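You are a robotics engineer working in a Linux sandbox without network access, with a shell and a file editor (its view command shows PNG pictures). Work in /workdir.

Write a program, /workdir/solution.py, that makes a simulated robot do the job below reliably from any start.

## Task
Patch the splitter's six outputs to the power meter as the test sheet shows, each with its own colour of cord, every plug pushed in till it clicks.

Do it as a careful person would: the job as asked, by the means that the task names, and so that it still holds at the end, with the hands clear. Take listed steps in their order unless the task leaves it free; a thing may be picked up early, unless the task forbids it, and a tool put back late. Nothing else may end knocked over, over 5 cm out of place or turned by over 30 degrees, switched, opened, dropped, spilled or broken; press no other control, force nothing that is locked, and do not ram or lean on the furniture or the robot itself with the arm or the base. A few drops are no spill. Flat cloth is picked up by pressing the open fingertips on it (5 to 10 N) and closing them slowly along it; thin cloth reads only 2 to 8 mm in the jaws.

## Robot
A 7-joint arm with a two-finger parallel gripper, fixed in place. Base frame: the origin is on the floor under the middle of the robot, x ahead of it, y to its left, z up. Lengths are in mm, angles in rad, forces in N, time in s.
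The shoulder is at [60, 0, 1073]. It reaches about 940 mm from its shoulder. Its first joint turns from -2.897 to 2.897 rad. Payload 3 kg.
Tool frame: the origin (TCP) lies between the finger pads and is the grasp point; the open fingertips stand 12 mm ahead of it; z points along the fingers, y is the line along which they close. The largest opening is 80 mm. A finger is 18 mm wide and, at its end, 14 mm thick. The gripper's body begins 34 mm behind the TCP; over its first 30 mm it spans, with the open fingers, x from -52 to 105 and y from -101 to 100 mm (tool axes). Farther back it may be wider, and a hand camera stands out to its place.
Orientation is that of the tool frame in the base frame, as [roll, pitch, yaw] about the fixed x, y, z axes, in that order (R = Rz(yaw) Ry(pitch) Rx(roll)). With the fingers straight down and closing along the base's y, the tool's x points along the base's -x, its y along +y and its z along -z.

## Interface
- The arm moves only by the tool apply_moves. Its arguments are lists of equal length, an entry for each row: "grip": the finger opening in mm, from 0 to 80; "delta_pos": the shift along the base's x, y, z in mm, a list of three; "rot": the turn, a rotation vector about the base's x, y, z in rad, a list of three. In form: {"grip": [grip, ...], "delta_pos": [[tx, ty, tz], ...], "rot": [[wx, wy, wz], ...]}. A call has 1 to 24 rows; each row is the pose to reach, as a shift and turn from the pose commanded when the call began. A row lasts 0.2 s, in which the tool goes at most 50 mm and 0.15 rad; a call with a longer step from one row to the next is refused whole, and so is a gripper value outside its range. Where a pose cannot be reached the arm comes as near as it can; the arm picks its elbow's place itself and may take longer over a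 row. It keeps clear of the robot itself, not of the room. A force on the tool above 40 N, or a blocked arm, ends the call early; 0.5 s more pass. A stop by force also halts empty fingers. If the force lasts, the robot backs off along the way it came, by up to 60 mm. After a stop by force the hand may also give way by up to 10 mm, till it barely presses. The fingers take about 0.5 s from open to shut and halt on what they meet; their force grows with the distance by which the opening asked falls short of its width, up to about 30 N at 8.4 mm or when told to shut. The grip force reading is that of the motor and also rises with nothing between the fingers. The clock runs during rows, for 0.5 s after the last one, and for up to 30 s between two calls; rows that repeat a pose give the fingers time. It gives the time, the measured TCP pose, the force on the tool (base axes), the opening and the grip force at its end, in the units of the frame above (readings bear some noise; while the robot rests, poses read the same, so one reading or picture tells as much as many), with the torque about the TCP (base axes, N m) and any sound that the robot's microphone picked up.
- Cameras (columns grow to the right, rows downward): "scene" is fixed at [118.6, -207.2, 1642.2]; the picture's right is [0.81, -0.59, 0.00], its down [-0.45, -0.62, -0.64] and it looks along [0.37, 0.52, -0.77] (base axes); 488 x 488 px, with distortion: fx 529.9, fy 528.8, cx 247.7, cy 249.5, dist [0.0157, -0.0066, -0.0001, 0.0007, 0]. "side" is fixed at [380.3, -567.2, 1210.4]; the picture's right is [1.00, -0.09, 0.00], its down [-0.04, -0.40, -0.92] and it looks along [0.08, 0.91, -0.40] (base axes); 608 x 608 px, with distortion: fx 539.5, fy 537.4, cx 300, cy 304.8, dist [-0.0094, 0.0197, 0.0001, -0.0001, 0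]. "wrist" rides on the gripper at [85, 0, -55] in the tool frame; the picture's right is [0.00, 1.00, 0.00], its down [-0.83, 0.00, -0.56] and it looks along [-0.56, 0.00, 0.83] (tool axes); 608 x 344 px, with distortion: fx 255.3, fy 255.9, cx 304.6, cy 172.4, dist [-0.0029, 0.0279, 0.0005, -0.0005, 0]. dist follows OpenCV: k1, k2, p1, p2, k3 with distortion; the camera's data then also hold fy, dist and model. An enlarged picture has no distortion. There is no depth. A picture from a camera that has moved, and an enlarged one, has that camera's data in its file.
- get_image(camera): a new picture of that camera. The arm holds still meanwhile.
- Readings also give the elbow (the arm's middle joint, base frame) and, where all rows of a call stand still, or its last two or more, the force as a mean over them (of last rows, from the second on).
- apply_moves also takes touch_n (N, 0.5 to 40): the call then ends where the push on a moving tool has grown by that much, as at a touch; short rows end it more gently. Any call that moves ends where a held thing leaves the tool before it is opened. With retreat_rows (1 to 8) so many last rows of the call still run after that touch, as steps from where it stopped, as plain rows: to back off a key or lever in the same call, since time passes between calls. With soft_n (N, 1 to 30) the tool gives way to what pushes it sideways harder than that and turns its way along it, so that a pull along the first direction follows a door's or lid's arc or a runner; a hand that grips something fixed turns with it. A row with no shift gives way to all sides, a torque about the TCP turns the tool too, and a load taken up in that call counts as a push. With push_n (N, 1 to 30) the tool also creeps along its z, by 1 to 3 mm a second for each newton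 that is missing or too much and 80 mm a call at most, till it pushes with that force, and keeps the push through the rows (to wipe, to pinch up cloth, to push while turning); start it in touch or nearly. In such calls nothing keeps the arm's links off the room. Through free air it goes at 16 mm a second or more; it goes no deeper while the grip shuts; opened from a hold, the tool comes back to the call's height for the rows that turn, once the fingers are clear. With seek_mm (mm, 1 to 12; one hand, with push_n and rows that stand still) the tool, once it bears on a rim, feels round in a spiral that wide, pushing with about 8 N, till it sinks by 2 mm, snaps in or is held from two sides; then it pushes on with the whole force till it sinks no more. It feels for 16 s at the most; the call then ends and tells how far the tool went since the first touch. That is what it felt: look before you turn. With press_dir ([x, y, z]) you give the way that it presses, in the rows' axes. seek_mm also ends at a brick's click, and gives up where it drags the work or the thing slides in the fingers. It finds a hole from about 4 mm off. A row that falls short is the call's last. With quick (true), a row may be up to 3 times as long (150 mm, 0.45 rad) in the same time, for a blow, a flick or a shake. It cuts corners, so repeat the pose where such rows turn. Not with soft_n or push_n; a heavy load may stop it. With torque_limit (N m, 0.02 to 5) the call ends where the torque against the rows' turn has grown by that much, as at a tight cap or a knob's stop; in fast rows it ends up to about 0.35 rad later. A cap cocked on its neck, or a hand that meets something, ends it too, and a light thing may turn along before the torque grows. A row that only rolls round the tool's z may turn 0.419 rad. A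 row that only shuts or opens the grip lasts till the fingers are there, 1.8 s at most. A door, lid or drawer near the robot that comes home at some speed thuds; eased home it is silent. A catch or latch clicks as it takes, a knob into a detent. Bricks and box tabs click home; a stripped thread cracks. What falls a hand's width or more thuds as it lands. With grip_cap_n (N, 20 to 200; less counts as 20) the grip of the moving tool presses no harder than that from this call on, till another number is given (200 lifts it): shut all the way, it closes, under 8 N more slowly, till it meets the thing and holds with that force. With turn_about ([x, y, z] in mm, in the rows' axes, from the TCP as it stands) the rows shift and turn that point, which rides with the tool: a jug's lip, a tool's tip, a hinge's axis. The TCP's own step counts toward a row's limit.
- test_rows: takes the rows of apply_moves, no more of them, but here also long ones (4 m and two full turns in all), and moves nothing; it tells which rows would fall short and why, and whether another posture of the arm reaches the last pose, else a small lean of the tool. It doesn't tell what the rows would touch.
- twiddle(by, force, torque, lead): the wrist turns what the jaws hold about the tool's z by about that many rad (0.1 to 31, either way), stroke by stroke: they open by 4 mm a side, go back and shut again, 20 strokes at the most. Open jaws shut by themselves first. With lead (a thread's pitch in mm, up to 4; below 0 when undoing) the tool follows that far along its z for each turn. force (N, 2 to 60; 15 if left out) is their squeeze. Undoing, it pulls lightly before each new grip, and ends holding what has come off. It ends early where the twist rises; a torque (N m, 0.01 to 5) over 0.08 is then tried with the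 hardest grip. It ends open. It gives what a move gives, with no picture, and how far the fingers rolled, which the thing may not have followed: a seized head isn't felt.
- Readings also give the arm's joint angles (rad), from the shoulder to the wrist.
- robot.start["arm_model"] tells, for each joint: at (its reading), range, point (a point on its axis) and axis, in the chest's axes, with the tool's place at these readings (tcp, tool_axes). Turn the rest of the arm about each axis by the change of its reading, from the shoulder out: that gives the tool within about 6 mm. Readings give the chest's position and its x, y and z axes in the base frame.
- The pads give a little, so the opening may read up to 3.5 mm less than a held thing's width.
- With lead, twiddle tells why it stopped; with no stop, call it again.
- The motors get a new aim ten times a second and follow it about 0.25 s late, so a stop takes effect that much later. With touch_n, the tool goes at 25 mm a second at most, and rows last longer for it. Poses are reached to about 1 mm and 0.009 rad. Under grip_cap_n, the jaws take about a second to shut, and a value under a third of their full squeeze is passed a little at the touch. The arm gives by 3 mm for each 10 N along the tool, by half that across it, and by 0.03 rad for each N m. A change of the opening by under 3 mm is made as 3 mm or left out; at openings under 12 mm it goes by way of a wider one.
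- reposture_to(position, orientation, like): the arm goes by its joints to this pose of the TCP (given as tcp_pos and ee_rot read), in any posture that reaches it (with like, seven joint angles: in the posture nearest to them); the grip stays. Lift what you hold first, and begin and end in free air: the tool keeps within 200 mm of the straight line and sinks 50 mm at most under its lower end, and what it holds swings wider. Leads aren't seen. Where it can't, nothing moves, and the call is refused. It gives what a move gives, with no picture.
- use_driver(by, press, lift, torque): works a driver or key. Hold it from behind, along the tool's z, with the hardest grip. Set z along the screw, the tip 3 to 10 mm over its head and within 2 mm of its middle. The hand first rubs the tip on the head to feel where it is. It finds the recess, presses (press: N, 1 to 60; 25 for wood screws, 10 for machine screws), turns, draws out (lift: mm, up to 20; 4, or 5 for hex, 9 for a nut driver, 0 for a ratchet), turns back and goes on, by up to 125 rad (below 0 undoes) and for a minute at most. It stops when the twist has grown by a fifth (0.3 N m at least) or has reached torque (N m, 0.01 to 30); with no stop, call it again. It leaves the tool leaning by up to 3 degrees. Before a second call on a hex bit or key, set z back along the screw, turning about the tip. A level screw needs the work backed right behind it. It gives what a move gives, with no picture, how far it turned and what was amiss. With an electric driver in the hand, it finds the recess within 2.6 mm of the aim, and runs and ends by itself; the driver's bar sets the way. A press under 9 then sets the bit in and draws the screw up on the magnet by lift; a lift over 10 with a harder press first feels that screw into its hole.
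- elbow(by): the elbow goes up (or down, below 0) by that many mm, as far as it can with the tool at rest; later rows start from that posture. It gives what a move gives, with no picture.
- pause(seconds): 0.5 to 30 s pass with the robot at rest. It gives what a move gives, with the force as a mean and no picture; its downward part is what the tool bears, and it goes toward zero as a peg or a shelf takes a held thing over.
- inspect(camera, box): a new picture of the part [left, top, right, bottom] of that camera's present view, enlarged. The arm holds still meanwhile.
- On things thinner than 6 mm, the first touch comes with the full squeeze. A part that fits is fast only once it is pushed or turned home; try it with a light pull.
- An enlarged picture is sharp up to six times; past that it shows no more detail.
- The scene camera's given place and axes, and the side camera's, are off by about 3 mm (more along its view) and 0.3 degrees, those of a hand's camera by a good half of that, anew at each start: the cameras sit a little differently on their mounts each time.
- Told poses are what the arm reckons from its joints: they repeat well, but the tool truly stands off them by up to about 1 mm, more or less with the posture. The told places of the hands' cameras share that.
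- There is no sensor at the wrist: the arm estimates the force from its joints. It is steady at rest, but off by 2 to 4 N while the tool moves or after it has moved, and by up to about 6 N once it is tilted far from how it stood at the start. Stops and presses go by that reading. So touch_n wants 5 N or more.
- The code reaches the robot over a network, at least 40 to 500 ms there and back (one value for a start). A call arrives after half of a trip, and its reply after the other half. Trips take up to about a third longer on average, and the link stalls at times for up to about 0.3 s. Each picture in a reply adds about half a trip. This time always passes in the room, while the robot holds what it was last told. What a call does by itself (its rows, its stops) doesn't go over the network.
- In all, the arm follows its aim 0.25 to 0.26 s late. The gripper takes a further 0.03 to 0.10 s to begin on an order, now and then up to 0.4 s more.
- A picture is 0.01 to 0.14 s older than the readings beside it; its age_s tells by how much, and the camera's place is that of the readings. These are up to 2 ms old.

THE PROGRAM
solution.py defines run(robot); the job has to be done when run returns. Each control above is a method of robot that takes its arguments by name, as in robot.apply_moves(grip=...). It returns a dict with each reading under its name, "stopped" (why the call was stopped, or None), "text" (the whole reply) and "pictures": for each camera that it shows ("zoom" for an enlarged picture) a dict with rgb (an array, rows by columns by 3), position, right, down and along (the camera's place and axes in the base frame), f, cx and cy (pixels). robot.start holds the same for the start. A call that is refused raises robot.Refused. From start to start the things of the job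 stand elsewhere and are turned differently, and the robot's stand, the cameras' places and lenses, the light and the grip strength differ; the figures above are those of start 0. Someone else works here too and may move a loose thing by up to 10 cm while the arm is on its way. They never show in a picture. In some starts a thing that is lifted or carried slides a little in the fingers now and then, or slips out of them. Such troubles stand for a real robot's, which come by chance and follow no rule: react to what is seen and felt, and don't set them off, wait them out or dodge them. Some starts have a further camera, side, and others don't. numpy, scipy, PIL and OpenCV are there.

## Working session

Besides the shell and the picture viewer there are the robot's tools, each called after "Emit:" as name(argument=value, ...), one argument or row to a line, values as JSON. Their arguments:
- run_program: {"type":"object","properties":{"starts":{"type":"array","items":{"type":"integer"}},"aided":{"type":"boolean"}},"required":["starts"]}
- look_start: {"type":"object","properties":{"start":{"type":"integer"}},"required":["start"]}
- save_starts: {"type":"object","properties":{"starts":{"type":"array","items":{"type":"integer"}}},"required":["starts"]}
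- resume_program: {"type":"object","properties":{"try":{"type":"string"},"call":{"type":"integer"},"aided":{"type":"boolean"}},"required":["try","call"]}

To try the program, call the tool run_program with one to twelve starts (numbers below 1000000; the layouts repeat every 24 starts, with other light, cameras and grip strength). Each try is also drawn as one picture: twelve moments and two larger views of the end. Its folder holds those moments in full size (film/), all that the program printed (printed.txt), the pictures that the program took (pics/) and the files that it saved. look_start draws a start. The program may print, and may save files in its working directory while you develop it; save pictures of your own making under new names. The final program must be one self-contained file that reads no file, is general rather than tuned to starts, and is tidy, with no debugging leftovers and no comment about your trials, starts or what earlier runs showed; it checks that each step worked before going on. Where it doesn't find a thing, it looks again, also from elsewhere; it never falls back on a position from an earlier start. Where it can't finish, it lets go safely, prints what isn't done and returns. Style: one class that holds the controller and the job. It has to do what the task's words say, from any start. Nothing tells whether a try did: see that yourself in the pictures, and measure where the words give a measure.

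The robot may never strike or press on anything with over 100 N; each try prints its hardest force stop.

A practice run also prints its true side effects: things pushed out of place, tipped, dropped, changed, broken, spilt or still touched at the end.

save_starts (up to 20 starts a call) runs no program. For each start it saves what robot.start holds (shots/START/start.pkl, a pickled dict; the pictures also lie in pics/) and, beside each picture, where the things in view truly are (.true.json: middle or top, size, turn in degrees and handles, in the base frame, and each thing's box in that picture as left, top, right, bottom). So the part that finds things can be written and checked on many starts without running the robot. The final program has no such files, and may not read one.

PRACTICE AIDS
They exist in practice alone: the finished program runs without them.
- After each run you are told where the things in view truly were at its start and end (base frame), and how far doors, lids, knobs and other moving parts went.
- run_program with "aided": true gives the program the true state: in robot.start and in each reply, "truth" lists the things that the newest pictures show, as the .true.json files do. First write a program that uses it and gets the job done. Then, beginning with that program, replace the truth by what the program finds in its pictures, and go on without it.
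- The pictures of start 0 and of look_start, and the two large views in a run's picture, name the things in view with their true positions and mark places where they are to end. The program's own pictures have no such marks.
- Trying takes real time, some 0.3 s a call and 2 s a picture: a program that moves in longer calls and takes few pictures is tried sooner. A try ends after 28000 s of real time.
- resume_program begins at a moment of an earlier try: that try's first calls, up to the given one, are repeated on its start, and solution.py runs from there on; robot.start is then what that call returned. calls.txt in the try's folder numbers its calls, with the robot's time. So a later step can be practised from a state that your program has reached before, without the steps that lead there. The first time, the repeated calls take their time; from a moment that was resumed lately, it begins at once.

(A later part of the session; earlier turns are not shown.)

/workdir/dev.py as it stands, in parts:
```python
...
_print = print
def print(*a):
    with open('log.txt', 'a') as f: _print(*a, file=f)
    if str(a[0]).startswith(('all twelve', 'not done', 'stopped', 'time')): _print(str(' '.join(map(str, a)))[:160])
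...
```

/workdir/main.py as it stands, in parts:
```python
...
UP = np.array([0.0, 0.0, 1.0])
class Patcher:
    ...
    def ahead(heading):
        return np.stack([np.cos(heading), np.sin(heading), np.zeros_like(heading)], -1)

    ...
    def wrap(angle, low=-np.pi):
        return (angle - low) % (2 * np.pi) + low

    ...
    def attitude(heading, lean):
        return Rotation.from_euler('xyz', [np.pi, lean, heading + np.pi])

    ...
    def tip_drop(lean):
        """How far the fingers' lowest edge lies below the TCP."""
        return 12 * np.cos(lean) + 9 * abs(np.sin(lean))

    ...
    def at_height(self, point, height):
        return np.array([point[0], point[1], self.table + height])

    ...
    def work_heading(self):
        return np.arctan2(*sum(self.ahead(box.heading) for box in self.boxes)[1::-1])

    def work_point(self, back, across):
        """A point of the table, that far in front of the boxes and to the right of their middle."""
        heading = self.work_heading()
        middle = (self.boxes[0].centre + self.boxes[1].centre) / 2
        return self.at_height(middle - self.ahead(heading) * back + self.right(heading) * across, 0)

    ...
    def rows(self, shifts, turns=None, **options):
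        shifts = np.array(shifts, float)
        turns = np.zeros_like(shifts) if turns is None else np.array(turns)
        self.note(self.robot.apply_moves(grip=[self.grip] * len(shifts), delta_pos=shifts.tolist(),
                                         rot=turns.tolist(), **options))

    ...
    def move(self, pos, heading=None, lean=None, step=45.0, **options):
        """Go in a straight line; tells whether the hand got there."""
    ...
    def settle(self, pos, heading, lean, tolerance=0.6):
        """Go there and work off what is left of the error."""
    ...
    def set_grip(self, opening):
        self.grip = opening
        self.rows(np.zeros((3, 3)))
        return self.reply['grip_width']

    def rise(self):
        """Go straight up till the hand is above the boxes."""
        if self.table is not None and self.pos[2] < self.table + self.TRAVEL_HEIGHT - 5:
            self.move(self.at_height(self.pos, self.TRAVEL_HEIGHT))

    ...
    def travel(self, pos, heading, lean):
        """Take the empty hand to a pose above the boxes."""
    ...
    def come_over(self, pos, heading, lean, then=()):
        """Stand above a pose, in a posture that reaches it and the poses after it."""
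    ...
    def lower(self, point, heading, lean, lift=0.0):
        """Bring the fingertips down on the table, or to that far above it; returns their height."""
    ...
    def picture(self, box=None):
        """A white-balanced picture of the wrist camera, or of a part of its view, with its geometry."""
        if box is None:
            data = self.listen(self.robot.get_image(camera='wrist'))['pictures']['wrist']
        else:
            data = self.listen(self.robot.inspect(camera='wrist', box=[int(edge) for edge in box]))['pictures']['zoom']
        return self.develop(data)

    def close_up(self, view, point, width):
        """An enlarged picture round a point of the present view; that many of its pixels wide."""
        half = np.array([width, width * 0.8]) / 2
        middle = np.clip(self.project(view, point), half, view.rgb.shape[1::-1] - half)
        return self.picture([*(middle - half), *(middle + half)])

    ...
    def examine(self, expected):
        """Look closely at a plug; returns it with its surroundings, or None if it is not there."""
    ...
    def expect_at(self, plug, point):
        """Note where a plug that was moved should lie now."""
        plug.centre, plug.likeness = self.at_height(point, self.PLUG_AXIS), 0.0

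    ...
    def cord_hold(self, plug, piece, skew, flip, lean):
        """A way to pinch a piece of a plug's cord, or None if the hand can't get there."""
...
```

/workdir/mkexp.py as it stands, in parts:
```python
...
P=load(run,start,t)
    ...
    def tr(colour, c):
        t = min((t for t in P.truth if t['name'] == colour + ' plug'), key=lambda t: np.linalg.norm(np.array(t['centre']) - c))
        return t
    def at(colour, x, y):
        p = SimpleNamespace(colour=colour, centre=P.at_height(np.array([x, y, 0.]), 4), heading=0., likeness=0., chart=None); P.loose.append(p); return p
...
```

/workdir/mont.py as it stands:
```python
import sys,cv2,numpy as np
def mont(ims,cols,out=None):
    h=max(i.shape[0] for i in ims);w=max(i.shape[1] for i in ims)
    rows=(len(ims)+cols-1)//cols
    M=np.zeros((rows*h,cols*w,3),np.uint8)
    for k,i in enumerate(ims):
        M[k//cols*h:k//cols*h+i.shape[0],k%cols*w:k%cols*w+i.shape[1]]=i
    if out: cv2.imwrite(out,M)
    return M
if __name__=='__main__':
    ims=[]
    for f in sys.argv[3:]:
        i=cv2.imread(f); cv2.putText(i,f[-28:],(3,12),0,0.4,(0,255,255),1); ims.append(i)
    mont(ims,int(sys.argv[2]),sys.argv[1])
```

```bash
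cd /workdir; sed -n 1370,1630p main.py
```

```text
                self.rolled.add(plug.key)
            self.check_sockets([end])
        return True

    # ------------------------------------------------------------------ seated plugs

    def grip_seated(self, colour, end):
        """Take hold of a plug that sticks in its socket."""
        heading = self.boxes[end].heading
        pos = self.socket_for(colour, end) - self.ahead(heading) * 24 + UP * 10
        near = pos - self.ahead(heading) * 8 + UP * 20
        self.grip = self.OPENING
        if self.come_over(near, heading, self.LEAN) and self.creep(near, heading) and self.creep(pos, heading):
            self.settle(pos, heading, self.LEAN)
            self.set_grip(0.0)
        print('  grip seated', colour, end, self.reply['grip_width'])  # DBG
        if not self.holding():
            self.withdraw()
        return self.grip == 0

    def reseat(self, colour, end):
        """Press a plug that sticks in its socket; tells whether it clicked."""
        if not self.grip_seated(colour, end):
            return False
        rest, self.clicks, known = self.force, 0, (colour, end) in self.plugged
        self.press(rest, self.pos + self.ahead(self.heading) * 4)
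        self.wiggle(rest, 1 if known else 3)
        self.ease_off(rest)
        if self.clicks or known or not self.comes_out():
            self.withdraw()
        else:
            self.give_back(self.boxes[end])
            self.put_down()
        return self.clicks > 0

    def is_filled(self, view, colour, end):
        points = self.patch(self.socket_for(colour, end) + UP * 2, self.boxes[end].heading, (-25, -14), (0, 1))
        print('  seated', colour, end, round(self.tints(self.colours_at(view, points) / 180)[colour].mean(), 2))  # DBG
        return self.tints(self.colours_at(view, points) / 180)[colour].mean() > 0.15

    def bare_nose(self, view, colour, end):
        """How much of a plug's white nose shows in front of its socket, from an enlarged picture."""
        socket = self.socket_for(colour, end)
        points = self.patch(socket + UP * self.PLUG_AXIS, self.boxes[end].heading, (-14, 0), (0, 1))
        chroma = np.ptp(self.colours_at(self.close_up(view, socket, 100), points).mean(0), axis=1)
        return np.clip(1 - chroma / np.median(chroma[:6]), 0, 1)[6:].sum()

    def check_sockets(self, ends=(0, 1)):
        """Compare the sockets with the record: strike off the empty ones and press home what came unlatched."""
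        doubtful = []
        for end in ends:
            view = self.remeasure(self.boxes[end])
            for colour in self.sheet:
                key = colour, end
                if not self.is_filled(view, *key):
                    self.pops = max(self.pops - (key in self.plugged), 0)
                    self.plugged.discard(key)
                elif key not in self.plugged:
                    self.tries[colour, end, 'reseat'] += 1
                    doubtful += [(np.inf, key)] * (self.tries[colour, end, 'reseat'] < 4)
                elif self.pops:
                    doubtful.append((self.bare_nose(view, *key), key))
        print('check', self.pops, [(round(float(nose), 1), *key) for nose, key in doubtful])  # DBG
        for _, key in sorted(doubtful, reverse=True):
            if (self.pops or key not in self.plugged) and self.reseat(*key):
                self.pops -= key in self.plugged
                self.plugged.add(key)
                print(f'{self.name(*key)} was pressed home')
        if len(ends) == 2:
            self.pops = 0

    # ------------------------------------------------------------------ cords caught behind a box's foot

    def outer_side(self, end):
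        """1 if a box's right wall faces away from its neighbour, -1 if its left does."""
        return np.sign((self.boxes[end].centre - self.boxes[1 - end].centre) @ self.right(self.boxes[end].heading))

    def cords_at_wall(self, view, corner, forward, outward, side):
        """The cords that come out from under a side wall, which begins at that corner, behind the front foot."""
        depths, snags = np.arange(-20.0, 120.0), []
        strip = corner + depths[:, None, None] * forward + np.arange(6, 16)[:, None] * outward
        rgb = cv2.GaussianBlur(self.colours_at(view, strip), (0, 0), 0.8)
        seen = self.sample(self.open_view(view), self.project(view, strip))
        for colour, tint in self.tints(rgb / np.maximum(median_filter(rgb, (21, 1, 1)), 30)).items():
            profile = np.convolve(np.sort(cv2.dilate(tint * seen, np.ones((7, 1), np.uint8)))[:, 3], np.ones(7) / 7, 'same')
            depth = depths[profile.argmax()]
            if profile.max() > 0.08: print('  wall', side, colour, depth, round(profile.max(), 2))  # DBG
            if profile.max() > 0.33 and depth > self.FOOT_DEPTHS[0]:
                snags.append(SimpleNamespace(colour=colour, side=side, point=corner + forward * max(depth, 36)))
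        return snags

    def find_snags(self, end):
        """The cords that pass under a side wall of a box behind its front foot."""
        box, snags = self.boxes[end], []
        forward, right = self.ahead(box.heading), self.right(box.heading)
        for side in (-1, 1):
            wall = self.at_height(box.centre + right * side * self.BOX_WIDTH / 2, self.PLUG_AXIS)
            eye = wall + right * side * (50 if side == self.outer_side(end) else 10) - forward * 60 + UP * 250
            while self.radius(eye) > 680 and (wall - eye) @ forward < 300:
                eye -= forward * 10
            lean = np.arctan2((wall - eye) @ forward + 50, 250) - self.CAMERA_PITCH + np.radians(6)
            self.grip = 80.0
            self.travel(eye - self.attitude(box.heading, lean).apply(self.CAMERA), box.heading, lean)
            snags += self.cords_at_wall(self.close_up(self.picture(), wall + forward * 50, 150), wall, forward, right * side, side)
        return snags

    def list_handles(self, end):
        """The colours whose plug, seated in a box, would serve to lift it off its snags, the best first."""
        box = self.boxes[end]
        best = 1.5 * self.PITCH * np.mean([snag.side for snag in self.snags[end]])
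        colours = [colour for colour in self.sheet if (colour, end) in self.plugged or (
            all(snag.colour != colour for snag in self.snags[end]) and self.clearance(
                self.socket_for(colour, end) - self.ahead(box.heading) * 30 + UP * 14, box.heading, self.LEAN) > 10)]
        return sorted(colours, key=lambda colour: abs(self.on_box(box, self.socket_for(colour, end))[1] - best))

    def next_shift(self, end, pose):
        """How far a lifted box has yet to go back, and the side that is to swing (0 for none) to spare its middle."""
        shift = self.at_height(self.box_middle(pose), 0) - self.at_height(self.boxes[end].origin, 0)
        depth, side = max((self.on_box(pose, snag.point)[0], snag.side) for snag in self.snags[end])
        straight = np.linalg.norm(shift + self.ahead(pose.heading) * max(depth - 5, 0)) < self.LIFT_LIMIT
        return (min(depth + 6, self.LIFT_LIMIT + 1 - np.linalg.norm(shift)),
                0 if straight or side != self.outer_side(end) else side)

    def lift_off(self, colour, end):
        """Raise a box's front by a seated plug and ease it back till its feet have passed over the snagged cords."""
        box = self.boxes[end]
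        if not self.grip_seated(colour, end):
            return
        level, across = self.pos[2], self.on_box(box, self.socket_for(colour, end))[1]
        self.move(self.pos + self.ahead(box.heading) * 4 + UP * 17, step=2)
        pose = SimpleNamespace(centre=box.centre + self.ahead(box.heading) * 3 + UP * 12, heading=box.heading)
        for _ in range(24):
            pose = self.fit_row(self.picture(), pose.centre, pose.heading)
            way, side = self.next_shift(end, pose)
            print('  lift', pose.centre.round(1), np.degrees(pose.heading).round(1), round(pose.score, 1), 'need', round(max(self.on_box(pose, snag.point)[0] for snag in self.snags[end]), 1), 'spare', round(way, 1), side, self.pos.round(1), self.force)  # DBG
            if way < 1.5 or pose.score < 4 or self.pops or not self.holding():
                break
            arm = np.array([self.FOOT_ACROSS + side * across, side * (self.FOOT_DEPTHS[1] + 24)])
            turn = min(way, 8) / np.linalg.norm(arm)
            step = turn * (self.ahead(pose.heading) * arm[0] + self.right(pose.heading) * arm[1])
            self.move(np.append((self.pos + step)[:2], level + 17), pose.heading + side * turn, step=2)
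            pose.centre = pose.centre + step * 0.7
        self.move(np.append((self.pos - self.ahead(self.heading) * 5)[:2], level), step=2)
        self.withdraw()
        box.centre, box.heading = self.at_height(pose.centre, self.SOCKET_HEIGHT), pose.heading
        self.check_sockets([end])

    def free_cords(self):
        """Free the cords that are caught behind a front foot; their plugs are too thick to pass under a box."""
        self.snags = [self.find_snags(end) for end in (0, 1)]
        for end in (0, 1, 0, 1):
            for colour in self.list_handles(end) if self.snags[end] else ():
                print('handle by', colour, end, [(snag.colour, snag.side) for snag in self.snags[end]])  # DBG
                if self.seat({(colour, end)}, 4):
                    self.lift_off(colour, end)
                    self.snags[end] = self.find_snags(end)
                    break
        self.snags = [[], []]

    # ------------------------------------------------------------------ the job

    def name(self, colour, end):
        return f'the {colour} plug at {("output", "channel")[end]} {("123456", "ABCDEF")[end][self.sheet[colour][end]]}'

    def steps_spent(self, key):
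        return sum(count for (*other, _), count in self.tries.items() if tuple(other) == key)

    def rank(self, plug):
        """Plugs against a box come first, then those that slack loops of cord would soon cover."""
        heading, key = self.work_heading(), (plug.colour, self.destination(plug))
        offset = plug.centre - self.work_point(0, 0)
        return (abs(offset @ self.right(heading)) + abs(offset @ self.ahead(heading)) / 2
                - 600 * self.is_walled_in(plug) + 700 * (self.steps_spent(key) // 5)
                + 600 * (key in self.rolled and len(self.open_ends(plug.colour)) == 2))

    def handle(self, plug):
        """Take the most promising next step with a plug; a kind of step loses favour each time it is taken."""
        steps = self.list_picks(plug) + self.list_body_holds(plug) + self.list_cord_holds(plug) + self.list_rolls(plug)
        if self.is_walled_in(plug):
            steps += self.list_rakes(plug) + self.list_drags(plug)
        if not steps:
            self.sight_far_cord(plug)
            steps = self.list_rakes(plug)
        for step in steps:
            tries = self.tries[(*plug.key, step.kind)]
            step.cost += tries * self.chance.uniform(30, 50)
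        print(round(self.reply['time']), 'handle', *plug.key, plug.centre[:2].round(1), round(np.degrees(plug.heading)), round(float(plug.likeness), 2), 'tries', self.steps_spent(plug.key), 'direct', bool(self.list_picks(plug)), 'crossed', self.is_crossed(plug), 'cord', len(plug.cord) * 5, {k: round(min(s.cost for s in steps if s.kind == k)) for k in {s.kind for s in steps}})  # DBG
        for _ in range(4):
            if not steps:
                break
            best = min(steps, key=lambda step: step.cost)
            if best.act(plug, best):
                self.tries[(*plug.key, best.kind)] += 1
                return
            steps = [step for step in steps if step.kind != best.kind or abs(step.distance - best.distance) > 50
                     or abs(self.wrap(step.heading - best.heading)) > 0.5]
        self.tries[(*plug.key, 'none')] += 5 - self.steps_spent(plug.key) % 5

    def seat(self, wanted, patience):
        """Work till the wanted plugs are seated, with at most so many steps for each; tells whether they are."""
        unseen = 0
        for _ in range(patience * len(wanted)):
            if self.pops:
                self.check_sockets()
            if wanted <= self.plugged:
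                break
            self.make_room()
            if self.missing() > unseen:
                self.survey()
            unseen = self.missing()
            plugs = [plug for plug in self.loose if (plug.colour, self.destination(plug)) in wanted - self.plugged
                     and self.steps_spent((plug.colour, self.destination(plug))) < patience]
            if plugs:
                plug = self.examine(min(plugs, key=self.rank))
                if plug is not None:
                    self.handle(plug)
                    for other in self.loose:
                        other.chart = None
                    self.least_likeness = self.SURE_LIKENESS
            elif unseen and self.least_likeness > 0.7:
                self.least_likeness -= 0.06
                self.check_sockets()
                unseen = 0
            else:
                break
        return wanted <= self.plugged

    def patch_all(self):
        wanted = {(colour, end) for colour in self.sheet for end in (0, 1)}
        for _ in range(3):
            done = self.seat(wanted, 20)
            self.check_sockets()
            if not done or wanted <= self.plugged:
                return

    def run(self):
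        try:
            self.locate_boxes()
            self.calibrate_mount()
            self.read_sheet()
            self.survey()
            self.free_cords()
            self.patch_all()
        except (RuntimeError, self.robot.Refused) as trouble:
            print('stopped:', trouble)
            if len(self.boxes) == 2 and self.grip == 0:
                self.put_down()
        self.rise()
        undone = [self.name(colour, end) for colour in self.sheet for end in self.open_ends(colour)]
        print('all twelve plugs are seated' if self.sheet and not undone else 'not done: ' + (', '.join(undone) or 'all'))
        print('time', round(self.reply['time']))  # DBG


def run(robot):
    Patcher(robot).run()
```

```bash
cd /workdir; cat dev.py; cat mkexp.py; cat rl.py; cat crop.py; ls runs/051_start2/pics | head -30
```

```text
"""solution.py for development: the debug prints go to a file, so the tool's reply stays short"""
import sys,os
s=open('/workdir/main.py').read(); s=s[:s.index('\ndef run(robot):')]
s=s.replace("UP = np.array([0.0, 0.0, 1.0])","""UP = np.array([0.0, 0.0, 1.0])
_print = print
def print(*a):
    with open('log.txt', 'a') as f: _print(*a, file=f)
    if str(a[0]).startswith(('all twelve', 'not done', 'stopped', 'time')): _print(str(' '.join(map(str, a)))[:160])
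""",1)
cap=os.environ.get('CAP','1900')
s=s.replace("    def examine(self, expected):\n","    def examine(self, expected):\n        if self.reply['time'] > %s: raise RuntimeError('cap')\n"%cap,1)
s=s.replace("        print(round(self.reply['time']), 'handle',","""        ts = [t for t in getattr(self, 'truth', None) or [] if t['name'] == plug.colour + ' plug' and np.linalg.norm(np.array(t['centre']) - plug.centre) < 30]
        if ts and (abs(self.wrap(plug.heading - np.radians(ts[0]['yaw'] + 90))) > 0.2 or np.linalg.norm(np.array(ts[0]['centre']) - plug.centre) > 3): print('  truth off', (np.array(ts[0]['centre']) - plug.centre).round(1), round(np.degrees(self.wrap(plug.heading - np.radians(ts[0]['yaw'] + 90)))), ts[0].get('foot_top_z'))
        print(round(self.reply['time']), 'handle',""",1)
s=s.replace("        self.clicks += str(","        self.truth = reply.get('truth') or getattr(self, 'truth', None)\n        self.clicks += str(",1)
tail=open(sys.argv[1]).read() if len(sys.argv)>1 else "\ndef run(robot):\n    Patcher(robot).run()\n"
open('/workdir/solution.py','w').write(s+'\n'+tail)
"""mkexp.py RUN START T BODY: solution.py that resumes with the state of that run at time T"""
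import sys,subprocess
from rl import *
run,start,t=sys.argv[1],int(sys.argv[2]),int(sys.argv[3])
P=load(run,start,t)
P0=load(run,start,0)
org=[]
for l in open(P.dir+'/log.txt'):
    if l.startswith('box'): n=nums(l); org.append(P.box_middle(NS(centre=np.array(n[:3]),heading=np.radians(n[3]))).round(1).tolist())
pre=f'''def run(robot):
    P = Patcher(robot); P.table = {P.table}; P.mount = np.array({P.mount.tolist()}); P.gains = np.array({P.gains.round(4).tolist()})
    P.boxes = [SimpleNamespace(centre=np.array(c), heading=h, origin=np.array(o)) for (c, h), o in zip({[(b.centre.round(1).tolist(),round(float(b.heading),4)) for b in P.boxes]}, {org})]
    P.sheet = {good}; P.plugged = {P.plugged or 'set()'}
    def tr(colour, c):
        t = min((t for t in P.truth if t['name'] == colour + ' plug'), key=lambda t: np.linalg.norm(np.array(t['centre']) - c))
        return t
    def at(colour, x, y):
        p = SimpleNamespace(colour=colour, centre=P.at_height(np.array([x, y, 0.]), 4), heading=0., likeness=0., chart=None); P.loose.append(p); return p
'''
open('/tmp/exp.py','w').write(pre+''.join('    '+l for l in open(sys.argv[4])))
import os
subprocess.run(['python3','dev.py','/tmp/exp.py'],env={**os.environ,'CAP':'99999'})
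print('call',max(int(l.split()[0]) for l in open(P.dir+'/calls.txt') if l[0].isdigit() and float(l.split()[1])<=t+0.6))
"""load a run: Patcher with boxes, table, gains from its log"""
import re,glob,numpy as np,off,cv2
from types import SimpleNamespace as NS
good={'blue': (0, 2), 'orange': (1, 0), 'green': (2, 4), 'brown': (3, 1), 'red': (4, 5),'yellow': (5, 3)}
def nums(s): return [float(x) for x in re.findall(r'-?\d+\.?\d*',s)]
def load(run,start,t=0):
    d=f'runs/{run}_start{start}'; P=off.mk(); P.sheet=good; P.boxes=[]; P.dir=d
    P.times={int(l.split()[0]):float(l.split()[1]) for l in open(d+'/calls.txt') if l[0].isdigit()}
    P.pics=sorted(glob.glob(d+'/pics/*wrist.png'),key=lambda f:int(f.split('/')[-1].split('_')[0]))
    shots=[l.split() for l in open(d+'/calls.txt') if 'get_image' in l]
    P.calls={num(f):int(l[0]) for f,l in zip(P.pics[1:],shots)}
    P.times={num(f):float(l[1]) for f,l in zip(P.pics[1:],shots)}
    P.gains=off.see(P,P.pics[1]).gains
    for l in open(d+'/log.txt'):
        m=re.match(r'(?:survey )?(\d+) ',l)
        if m and int(m[1])>max(t,100): break
        n=nums(l)
        if l.startswith('box'): P.boxes.append(NS(centre=np.array(n[:3]),heading=np.radians(n[3])))
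        if l.startswith('pads'):
            P.mount=np.array(n[3:6])
            for b in P.boxes: b.centre=b.centre+P.attitude(b.heading,P.FACE_LEAN).apply(P.mount)
        if l.startswith('table'): P.table=n[0]
        if l.startswith('remeasured'):
            b=min(P.boxes,key=lambda b:np.linalg.norm(b.centre-n[:3])); b.centre=np.array(n[:3]); b.heading=np.radians(n[3])
        m=re.match(r'the (\w+) plug at (\w+) . clicked',l)
        if m and t: P.plugged.add((m[1],int(m[2]=='channel')))
    return P
def num(f): return int(f.split('/')[-1].split('_')[0])
def pic_at(P,t):
    """last wrist picture taken at or before robot time t"""
    return [f for f in P.pics if P.times.get(num(f),0)<=t+0.6][-1]
def plan(P,f,back=150,across=0,size=(1000,560),scale=1.0):
    v=off.see(P,f); h=P.work_heading(); o=P.work_point(back-size[1]/2,across-size[0]/2)+[0,0,2]
    im=P.rectify(v,v.rgb,o,P.right(h)/scale,-P.ahead(h)/scale,(int(size[0]*scale),int(size[1]*scale)))
    return np.clip(im[...,::-1]*1.1,0,255).astype(np.uint8)
"""crop.py RUN START:T:X:Y:COLOUR ...: plan crop from the last picture before T, with the detector's values"""
import sys,rl,cv2,numpy as np,off
from mont import mont
ims=[]
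for a in sys.argv[2:]:
    s,t,x,y,col=a.split(':'); P=rl.load(sys.argv[1],s,float(t)); f=rl.pic_at(P,float(t)); v=off.see(P,f)
    c=np.array([float(x),float(y),P.table+4]); ch=P.chart(v,c,70); col=[k for k in P.COLOURS if k.startswith(col)][0]
    best=max((P.match_plug(ch,col,c,h)+(h,) for h in np.radians(np.arange(0,360,3))),key=lambda r:r[0]); l,c2,h=best; T=ch.tints[col]
    rd=lambda L,al,ac: P.read_chart(ch,L,P.patch(c2,h,al,ac)).mean()
    print(a,f[-14:],'lik %.2f h %.0f body %.2f nose %.2f seen %.2f white %.0f solid %.2f'%(l,np.degrees(h),rd(T,(0,14),(0,2)),rd(T,(21,26),(0,2)),rd(ch.seen,(-22,26),(0,7)),rd(ch.white,(-22,26),(0,7)),cv2.GaussianBlur(T,(0,0),3.5)[50:90,50:90].max()))
    im=P.rectify(v,v.rgb,ch.origin,np.array([.5,0,0]),np.array([0,.5,0]),(280,280))[...,::-1]
    im=np.vstack([np.clip(im*1.1,0,255),np.dstack([cv2.resize(T*255+40*~ch.seen,(280,280))]*3)]).astype(np.uint8)
    cv2.putText(im,a,(2,12),0,0.4,(0,0,255),1); ims.append(im)
mont(ims,6,'v/a.png')
716_wrist.json
716_wrist.png
718_wrist.json
718_wrist.png
729_wrist.json
729_wrist.png
741_wrist.json
741_wrist.png
753_wrist.json
753_wrist.png
765_wrist.json
765_wrist.png
779_wrist.json
779_wrist.png
791_wrist.json
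791_wrist.png
```

```bash
cd /workdir; cat > x1.txt <<'E'
plug = at('green', 430, -57); out = []; n = 0
for height, roll in ((68, 1.05), (68, 1.05), (68, -1.05), (68, -1.05), (0, 0)):
    plug = P.examine(plug)
    if plug is None: out.append('lost'); break
    t = tr('green', plug.centre); out.append(f"{t['foot_top_z']} {np.degrees(P.wrap(plug.heading - np.radians(t['yaw'] + 90))):.0f}")
    P.grip = 80.0; h = plug.heading; P.travel(plug.centre + UP * 100 - P.attitude(h, -0.55).apply(P.CAMERA), h, -0.55)
    v = P.close_up(P.picture(), plug.centre + P.ahead(h) * 5, 140); cv2.imwrite(f'z{n}.png', np.clip(v.rgb[..., ::-1], 0, 255).astype(np.uint8)); n += 1
    if not height: break
    P.grip = 20.0; P.come_over(P.at_height(plug.centre, 15), plug.heading, P.STEEP)
    P.lower(plug.centre + P.ahead(plug.heading) * 3, plug.heading, P.STEEP, 3.7); out.append(f'w{P.set_grip(0.0)} -> {height},{roll}')
    P.move(P.pos + UP * height); r = np.outer(np.minimum(np.arange(1, 11) / 9, 1), P.ahead(plug.heading) * roll)
    P.rows(np.zeros((10, 3)), r, touch_n=12); out.append(str(P.reply['stopped'])[:20])
    P.set_grip(40.0); P.rows(np.outer(np.minimum(np.arange(1, 11) / 4, 1), UP * 60), -r); P.expect_at(plug, plug.centre)
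_print('; '.join(out))
E
python3 mkexp.py 050 2 $(awk '$1==655{print int($2)}' runs/050_start2/calls.txt) x1.txt
```

```text
call 655
```

Emit:
resume_program(
  try="050_start2",
  call=655,
  aided=true,
)

```text
start 2: the program ran to its end; ended at 1432 s after 71 calls; force stops 2, the hardest at 40 N; side effects: none; picture: runs/052_start2/film.png
truly, at the start (base frame, mm): blue patch cord middle [622.0, 192.0, 742.0]; blue plug middle [666.0, 487.0, 744.0], turned -8.0 degrees; blue plug middle [579.0, -104.0, 744.0], turned 172.0 degrees; orange patch cord middle [442.0, 110.0, 742.0]; orange plug middle [443.0, 408.0, 744.0], turned 0.0 degrees; orange plug middle [442.0, -188.0, 744.0], turned 180.0 degrees; green patch cord middle [630.0, 170.0, 742.0]; green plug middle [619.0, 465.0, 744.0], turned 1.0 degrees; green plug middle [635.0, -126.0, 744.0], turned -178.0 degrees; brown patch cord middle [539.0, 182.0, 742.0]; brown plug middle [561.0, 479.0, 744.0], turned -4.0 degrees; brown plug middle [517.0, -115.0, 744.0], turned 176.0 degrees; red patch cord middle [696.0, 57.0, 742.0]; red plug middle [660.0, 353.0, 744.0], turned 6.0 degrees; red plug middle [735.0, -239.0, 744.0], turned -173.0 degrees; yellow patch cord middle [470.0, 72.0, 742.0]
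truly, at the end (base frame, mm): blue patch cord middle [575.0, 135.0, 754.0]; blue plug middle [678.0, 343.0, 782.0], turned -84.0 degrees; blue plug middle [701.0, -49.0, 782.0], turned -88.0 degrees; orange patch cord middle [550.0, 146.0, 754.0]; orange plug middle [681.0, 305.0, 782.0], turned -84.0 degrees; orange plug middle [698.0, 26.0, 782.0], turned -87.0 degrees; green patch cord middle [521.0, 110.0, 749.0]; green plug middle [684.0, 268.0, 782.0], turned -86.0 degrees; green plug middle [413.0, -148.0, 744.0], turned -148.0 degrees; brown patch cord middle [557.0, 74.0, 756.0]; brown plug middle [687.0, 230.0, 781.0], turned -85.0 degrees; brown plug middle [700.0, -11.0, 782.0], turned -87.0 degrees; red patch cord middle [571.0, 11.0, 753.0]; red plug middle [690.0, 192.0, 782.0], turned -85.0 degrees; red plug middle [706.0, -163.0, 782.0], turned -88.0 degrees; yellow patch cord middle [564.0, -8.0, 753.0]
[739.0, 750.0] -90; w7.0 -> 68,1.05; None; [740.0, 749.0] -96; w7.0 -> 68,1.05; None; [740.0, 749.0] -152; w7.0 -> 68,-1.05; None; [740.0, 749.0] -41; w7.0 -> 68,-1.05; None; [740.0, 749.0] -1
```

```bash
cd /workdir; python3 -c "
import cv2,numpy as np
from mont import mont
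mont([cv2.resize(cv2.imread(f'runs/052_start2/z{i}.png'),(400,320)) for i in range(5)],3,'v/a.png')"; tail -30 runs/052_start2/log.txt | cut -c1-200
```

```text
      @ 1374 None stopped in row 9: the force on the tool passed its limit at 40 N (the  [0.0, -2.0, 1.0]
      @ 1430 None stopped in row 13: the force on the tool passed its limit at 40 N (the [0.0, -0.0, -0.0]
```

View /workdir/v/a.png

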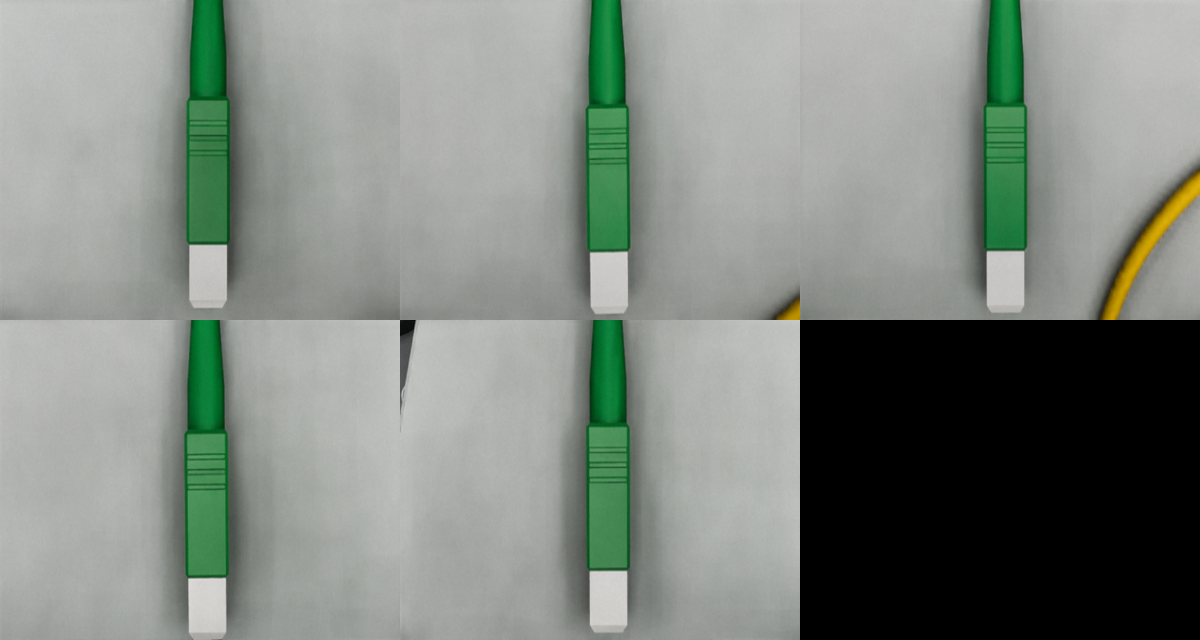

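```bash
cd /workdir; for f in runs/0[2-5]*/log.txt; do n=$(grep -E "pick (deep|high)" $f | awk '$4>6.5 && $4<7.4' | wc -l); m=$(grep -cE "relay d [0-9]" $f); r=$(grep -c "rake d" $f); [ $((n+m+r)) -gt 0 ] && echo "$(dirname $f | cut -c6-) side=$n cordrelays=$m rakes=$r $(grep -E '^(all twelve|not done)' $f | cut -c1-10)"; done | column -c 200
```

```text
bash: column: command not found
```

```bash
cd /workdir; for f in runs/0[2-5]*/log.txt; do n=$(grep -E "pick (deep|high)" $f | awk '$4>6.5 && $4<7.4' | wc -l); m=$(grep -cE "relay d [0-9]" $f); r=$(grep -c "rake d" $f); [ $((n+m+r)) -gt 0 ] && echo -n "$(dirname $f | cut -c6- | sed s/_start/:/) s$n c$m r$r $(grep -E '^(all twelve|not done)' $f | cut -c1-3) | "; done
```

```text
032:48 s0 c7 r0 all | 032:49 s0 c6 r0 not | 032:51 s0 c7 r4 all | 032:53 s0 c7 r0 all | 032:54 s0 c12 r0 not | 032:55 s0 c12 r3 all | 032:57 s8 c20 r2 not | 032:59 s0 c16 r0 not | 035:4 s1 c2 r0  | 041:1 s0 c1 r5 all | 041:11 s0 c0 r3 all | 041:14 s0 c0 r3 not | 041:2 s0 c4 r4 not | 041:20 s0 c1 r2 not | 041:4 s0 c0 r4 not | 041:6 s0 c0 r3 all | 041:9 s0 c0 r4 all | 044:14 s0 c1 r3 not | 044:2 s0 c12 r4 not | 044:20 s0 c1 r8 not | 044:4 s0 c0 r4 not | 045:14 s0 c2 r1 not | 045:2 s0 c6 r5 all | 045:20 s0 c1 r3 not | 045:4 s0 c4 r4 not | 050:14 s0 c4 r2 all | 050:2 s3 c11 r5 not | 050:20 s0 c15 r3 not | 050:4 s0 c3 r4 not | 
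```

```bash
cd /workdir; cat > x1.txt <<'E'
plug = at('green', 430, -57); out = []; n = 0
for e, lean, side in ((2.0, 0.52, 1), (3.0, 0.52, -1), (1.0, 0.52, 1), (2.0, 0.35, -1), (4.0, 0.52, 1), (0, 0, 0)):
    plug = P.examine(plug)
    if plug is None: out.append('lost'); break
    t = tr('green', plug.centre); out.append(f"{t['foot_top_z']} {np.degrees(P.wrap(plug.heading - np.radians(t['yaw'] + 90))):.0f} {plug.centre[:2].round(1)} {np.degrees(plug.heading):.0f}")
    P.grip = 80.0; h = plug.heading; P.travel(plug.centre + UP * 135 - P.attitude(h, -0.45).apply(P.CAMERA), h, -0.45)
    v = P.close_up(P.picture(), plug.centre + P.ahead(h) * 5, 110); cv2.imwrite(f'z{n}.png', np.clip(v.rgb[..., ::-1], 0, 255).astype(np.uint8)); n += 1
    if not side: break
    h = plug.heading + side * np.pi / 2; f = P.ahead(h)
    point = plug.centre + P.ahead(plug.heading) * 7 + f * (e - 12 * np.sin(lean) + 9 * np.cos(lean))
    P.grip = 0.0
    if not P.come_over(P.at_height(point, 25), h, lean): out.append('cannot'); continue
    floor = P.at_height(point, P.tip_drop(lean))
    P.move(floor + UP * 25); P.settle(floor + UP * 14, h, lean, 0.3); P.move(floor + UP * 5, step=1, touch_n=5)
    out.append(f'{e},{lean},{side} h{P.pos[2] - floor[2]:.1f} e{(P.pos - floor) @ f:.1f}')
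    P.rows(np.outer(np.arange(1, 11), f - UP * 0.1))
    P.rows([f * 1 + UP * 5, f * 1 + UP * 20]); P.rise()
_print('; '.join(out))
E
python3 mkexp.py 050 2 $(awk '$1==655{print int($2)}' runs/050_start2/calls.txt) x1.txt
```

```text
call 655
```

Emit:
resume_program(
  try="050_start2",
  call=655,
  aided=true,
)

```text
start 2: the program ran to its end; ended at 1462 s after 89 calls; force stops 0; side effects: none; picture: runs/053_start2/film.png
truly, at the start (base frame, mm): blue patch cord middle [622.0, 192.0, 742.0]; blue plug middle [666.0, 487.0, 744.0], turned -8.0 degrees; blue plug middle [579.0, -104.0, 744.0], turned 172.0 degrees; orange patch cord middle [442.0, 110.0, 742.0]; orange plug middle [443.0, 408.0, 744.0], turned 0.0 degrees; orange plug middle [442.0, -188.0, 744.0], turned 180.0 degrees; green patch cord middle [630.0, 170.0, 742.0]; green plug middle [619.0, 465.0, 744.0], turned 1.0 degrees; green plug middle [635.0, -126.0, 744.0], turned -178.0 degrees; brown patch cord middle [539.0, 182.0, 742.0]; brown plug middle [561.0, 479.0, 744.0], turned -4.0 degrees; brown plug middle [517.0, -115.0, 744.0], turned 176.0 degrees; red patch cord middle [696.0, 57.0, 742.0]; red plug middle [660.0, 353.0, 744.0], turned 6.0 degrees; red plug middle [735.0, -239.0, 744.0], turned -173.0 degrees; yellow patch cord middle [470.0, 72.0, 742.0]
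truly, at the end (base frame, mm): blue patch cord middle [575.0, 138.0, 753.0]; blue plug middle [678.0, 343.0, 782.0], turned -84.0 degrees; blue plug middle [701.0, -49.0, 782.0], turned -88.0 degrees; orange patch cord middle [549.0, 146.0, 754.0]; orange plug middle [681.0, 306.0, 782.0], turned -84.0 degrees; orange plug middle [698.0, 26.0, 782.0], turned -87.0 degrees; green patch cord middle [528.0, 145.0, 749.0]; green plug middle [684.0, 268.0, 782.0], turned -86.0 degrees; green plug middle [430.0, -59.0, 745.0], turned -42.0 degrees; brown patch cord middle [556.0, 90.0, 756.0]; brown plug middle [687.0, 230.0, 781.0], turned -85.0 degrees; brown plug middle [700.0, -11.0, 783.0], turned -87.0 degrees; red patch cord middle [571.0, 11.0, 753.0]; red plug middle [690.0, 192.0, 782.0], turned -85.0 degrees; red plug middle [706.0, -163.0, 782.0], turned -87.0 degrees; yellow patch cord middle [564.0, -6.0, 753.0]
[739.0, 750.0] -90 [430.1 -57.7] -44; 2.0,0.52,1 h9.8 e-0.1; [739.0, 750.0] -90 [429.5 -57.9] -42; 3.0,0.52,-1 h6.6 e0.3; [739.0, 751.0] -90 [429.9 -57. ] -41; 1.0,0.52,1 h9.7 e0.0; [739.0, 750.0] -90 [430.3 -58.2] -41; 2.0,0.35,-1 h10.0 e-0.2; [739.0, 751.0] -90 [428.7 -58.3] -42; 4.0,0.52,1 h9.7 e-0.6; [739.0, 750.0] -90 [428.9 -59.1] -42
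```

```bash
cd /workdir; cat > x1.txt <<'E'
plug = at('green', 430, -57); out = []; n = 0
for d, roll in ((130, 1.25), (130, 1.25), (130, -1.25), (130, -1.25), (0, 0)):
    plug = P.examine(plug)
    if plug is None: out.append('lost'); break
    t = tr('green', plug.centre); out.append(f"{t['foot_top_z']} {np.degrees(P.wrap(plug.heading - np.radians(t['yaw'] + 90))):.0f} {plug.centre[:2].round(0)} {np.degrees(plug.heading):.0f}")
    P.grip = 80.0; h = plug.heading; P.travel(plug.centre + UP * 135 - P.attitude(h, -0.45).apply(P.CAMERA), h, -0.45)
    v = P.close_up(P.picture(), plug.centre + P.ahead(h) * 5, 110); cv2.imwrite(f'z{n}.png', np.clip(v.rgb[..., ::-1], 0, 255).astype(np.uint8)); n += 1
    if not d: break
    holds = [P.cord_hold(plug, piece, 0.0, flip, P.STEEP) for piece in plug.cord[d // 5 - 3:d // 5 + 4] for flip in (0, np.pi)]
    hold = min((h for h in holds if h), key=lambda h: h.cost); d = hold.distance
    P.grip = hold.opening; P.come_over(P.at_height(hold.point, 15), hold.heading, hold.lean)
    P.lower(hold.point, hold.heading, hold.lean); out.append(f'w{P.set_grip(0.0)} d{d} cost{hold.cost:.0f} flip{hold.flip:.0f} {roll}')
    P.move(P.at_height(P.pos + 0.6 * (plug.centre - P.pos), d + 35), step=25)
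    H = P.work_heading() - 0.6; f = P.ahead(H); top = P.work_point(170, 250) + UP * (d + 35)
    P.move(top, H + hold.flip, 0.0, step=25)
    r = np.outer(np.minimum(np.arange(1, 12) / 10, 1), f * roll); P.rows(np.zeros((11, 3)), r); out.append(str(P.reply['stopped'])[:20])
    cv2.imwrite(f's{n}.png', np.asarray(robot.get_image(camera='scene')['pictures']['scene']['rgb'])[..., ::-1])
    share = np.arange(1, 11) / 10
    P.rows(np.outer(share, -f * d * 0.9) + np.outer(1 - (1 - share) ** 2, UP * (100 - d - 35)), touch_n=10); out.append(str(P.reply['stopped'])[:20])
    cv2.imwrite(f't{n}.png', np.asarray(robot.get_image(camera='scene')['pictures']['scene']['rgb'])[..., ::-1])
    P.set_grip(30.0); P.rows(np.outer(np.minimum(np.arange(1, 12) / 10, 1), UP * 10), -r); P.expect_at(plug, top)
_print('; '.join(out))
E
python3 mkexp.py 050 2 $(awk '$1==655{print int($2)}' runs/050_start2/calls.txt) x1.txt
```

```text
call 655
```

Emit:
resume_program(
  try="050_start2",
  call=655,
  aided=true,
)

```text
start 2: the program crashed; ended at 1445 s after 69 calls; force stops 1, the hardest at 40 N; side effects: none; picture: runs/054_start2/film.png
truly, at the start (base frame, mm): blue patch cord middle [622.0, 192.0, 742.0]; blue plug middle [666.0, 487.0, 744.0], turned -8.0 degrees; blue plug middle [579.0, -104.0, 744.0], turned 172.0 degrees; orange patch cord middle [442.0, 110.0, 742.0]; orange plug middle [443.0, 408.0, 744.0], turned 0.0 degrees; orange plug middle [442.0, -188.0, 744.0], turned 180.0 degrees; green patch cord middle [630.0, 170.0, 742.0]; green plug middle [619.0, 465.0, 744.0], turned 1.0 degrees; green plug middle [635.0, -126.0, 744.0], turned -178.0 degrees; brown patch cord middle [539.0, 182.0, 742.0]; brown plug middle [561.0, 479.0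, 744.0], turned -4.0 degrees; brown plug middle [517.0, -115.0, 744.0], turned 176.0 degrees; red patch cord middle [696.0, 57.0, 742.0]; red plug middle [660.0, 353.0, 744.0], turned 6.0 degrees; red plug middle [735.0, -239.0, 744.0], turned -173.0 degrees; yellow patch cord middle [470.0, 72.0, 742.0]
truly, at the end (base frame, mm): blue patch cord middle [580.0, 132.0, 753.0]; blue plug middle [676.0, 341.0, 782.0], turned -83.0 degrees; blue plug middle [701.0, -49.0, 782.0], turned -87.0 degrees; orange patch cord middle [587.0, 96.0, 757.0]; orange plug middle [679.0, 303.0, 782.0], turned -84.0 degrees; orange plug middle [698.0, 26.0, 782.0], turned -87.0 degrees; green patch cord middle [516.0, 46.0, 752.0]; green plug middle [682.0, 264.0, 783.0], turned -80.0 degrees; green plug middle [504.0, -153.0, 744.0], turned -114.0 degrees; brown patch cord middle [570.0, 53.0, 756.0]; brown plug middle [687.0, 227.0, 782.0], turned -84.0 degrees; brown plug middle [700.0, -11.0, 782.0], turned -87.0 degrees; red patch cord middle [570.0, 9.0, 753.0]; red plug middle [690.0, 190.0, 782.0], turned -84.0 degrees; red plug middle [706.0, -163.0, 782.0], turned -88.0 degrees; yellow patch cord middle [563.0, -6.0, 752.0]
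Traceback (most recent call last):
  File "solution.py", line 1650, in run
    hold = min((h for h in holds if h), key=lambda h: h.cost); d = hold.distance
ValueError: min() iterable argument is empty
```

```bash
cd /workdir; tail -5 runs/054_start2/log.txt | cut -c1-200; python3 -c "
import cv2,numpy as np,os
from mont import mont
d='runs/054_start2/'
fs=[f for f in ['z0','s1','t1','z1','s2','t2','z2','s3','t3','z3'] if os.path.exists(d+f+'.png')];print(fs)
mont([cv2.resize(cv2.imread(d+f+'.png'),(400,400)) for f in fs],3,'v/a.png')"
```

```text
      @ 1333 None stopped in row 8: the force on the tool passed its limit at 40 N (the  [-1.0, -1.0, 1.0]
      @ 1377 None stopped in row 8: the force on the tool changed by as much as was aske [0.0, -0.0, 1.0]
      @ 1416 None stopped in row 9: the force on the tool changed by as much as was aske [0.0, 2.0, 1.0]
['z0', 's1', 't1', 'z1', 's2', 't2', 'z2', 's3', 't3', 'z3']
```

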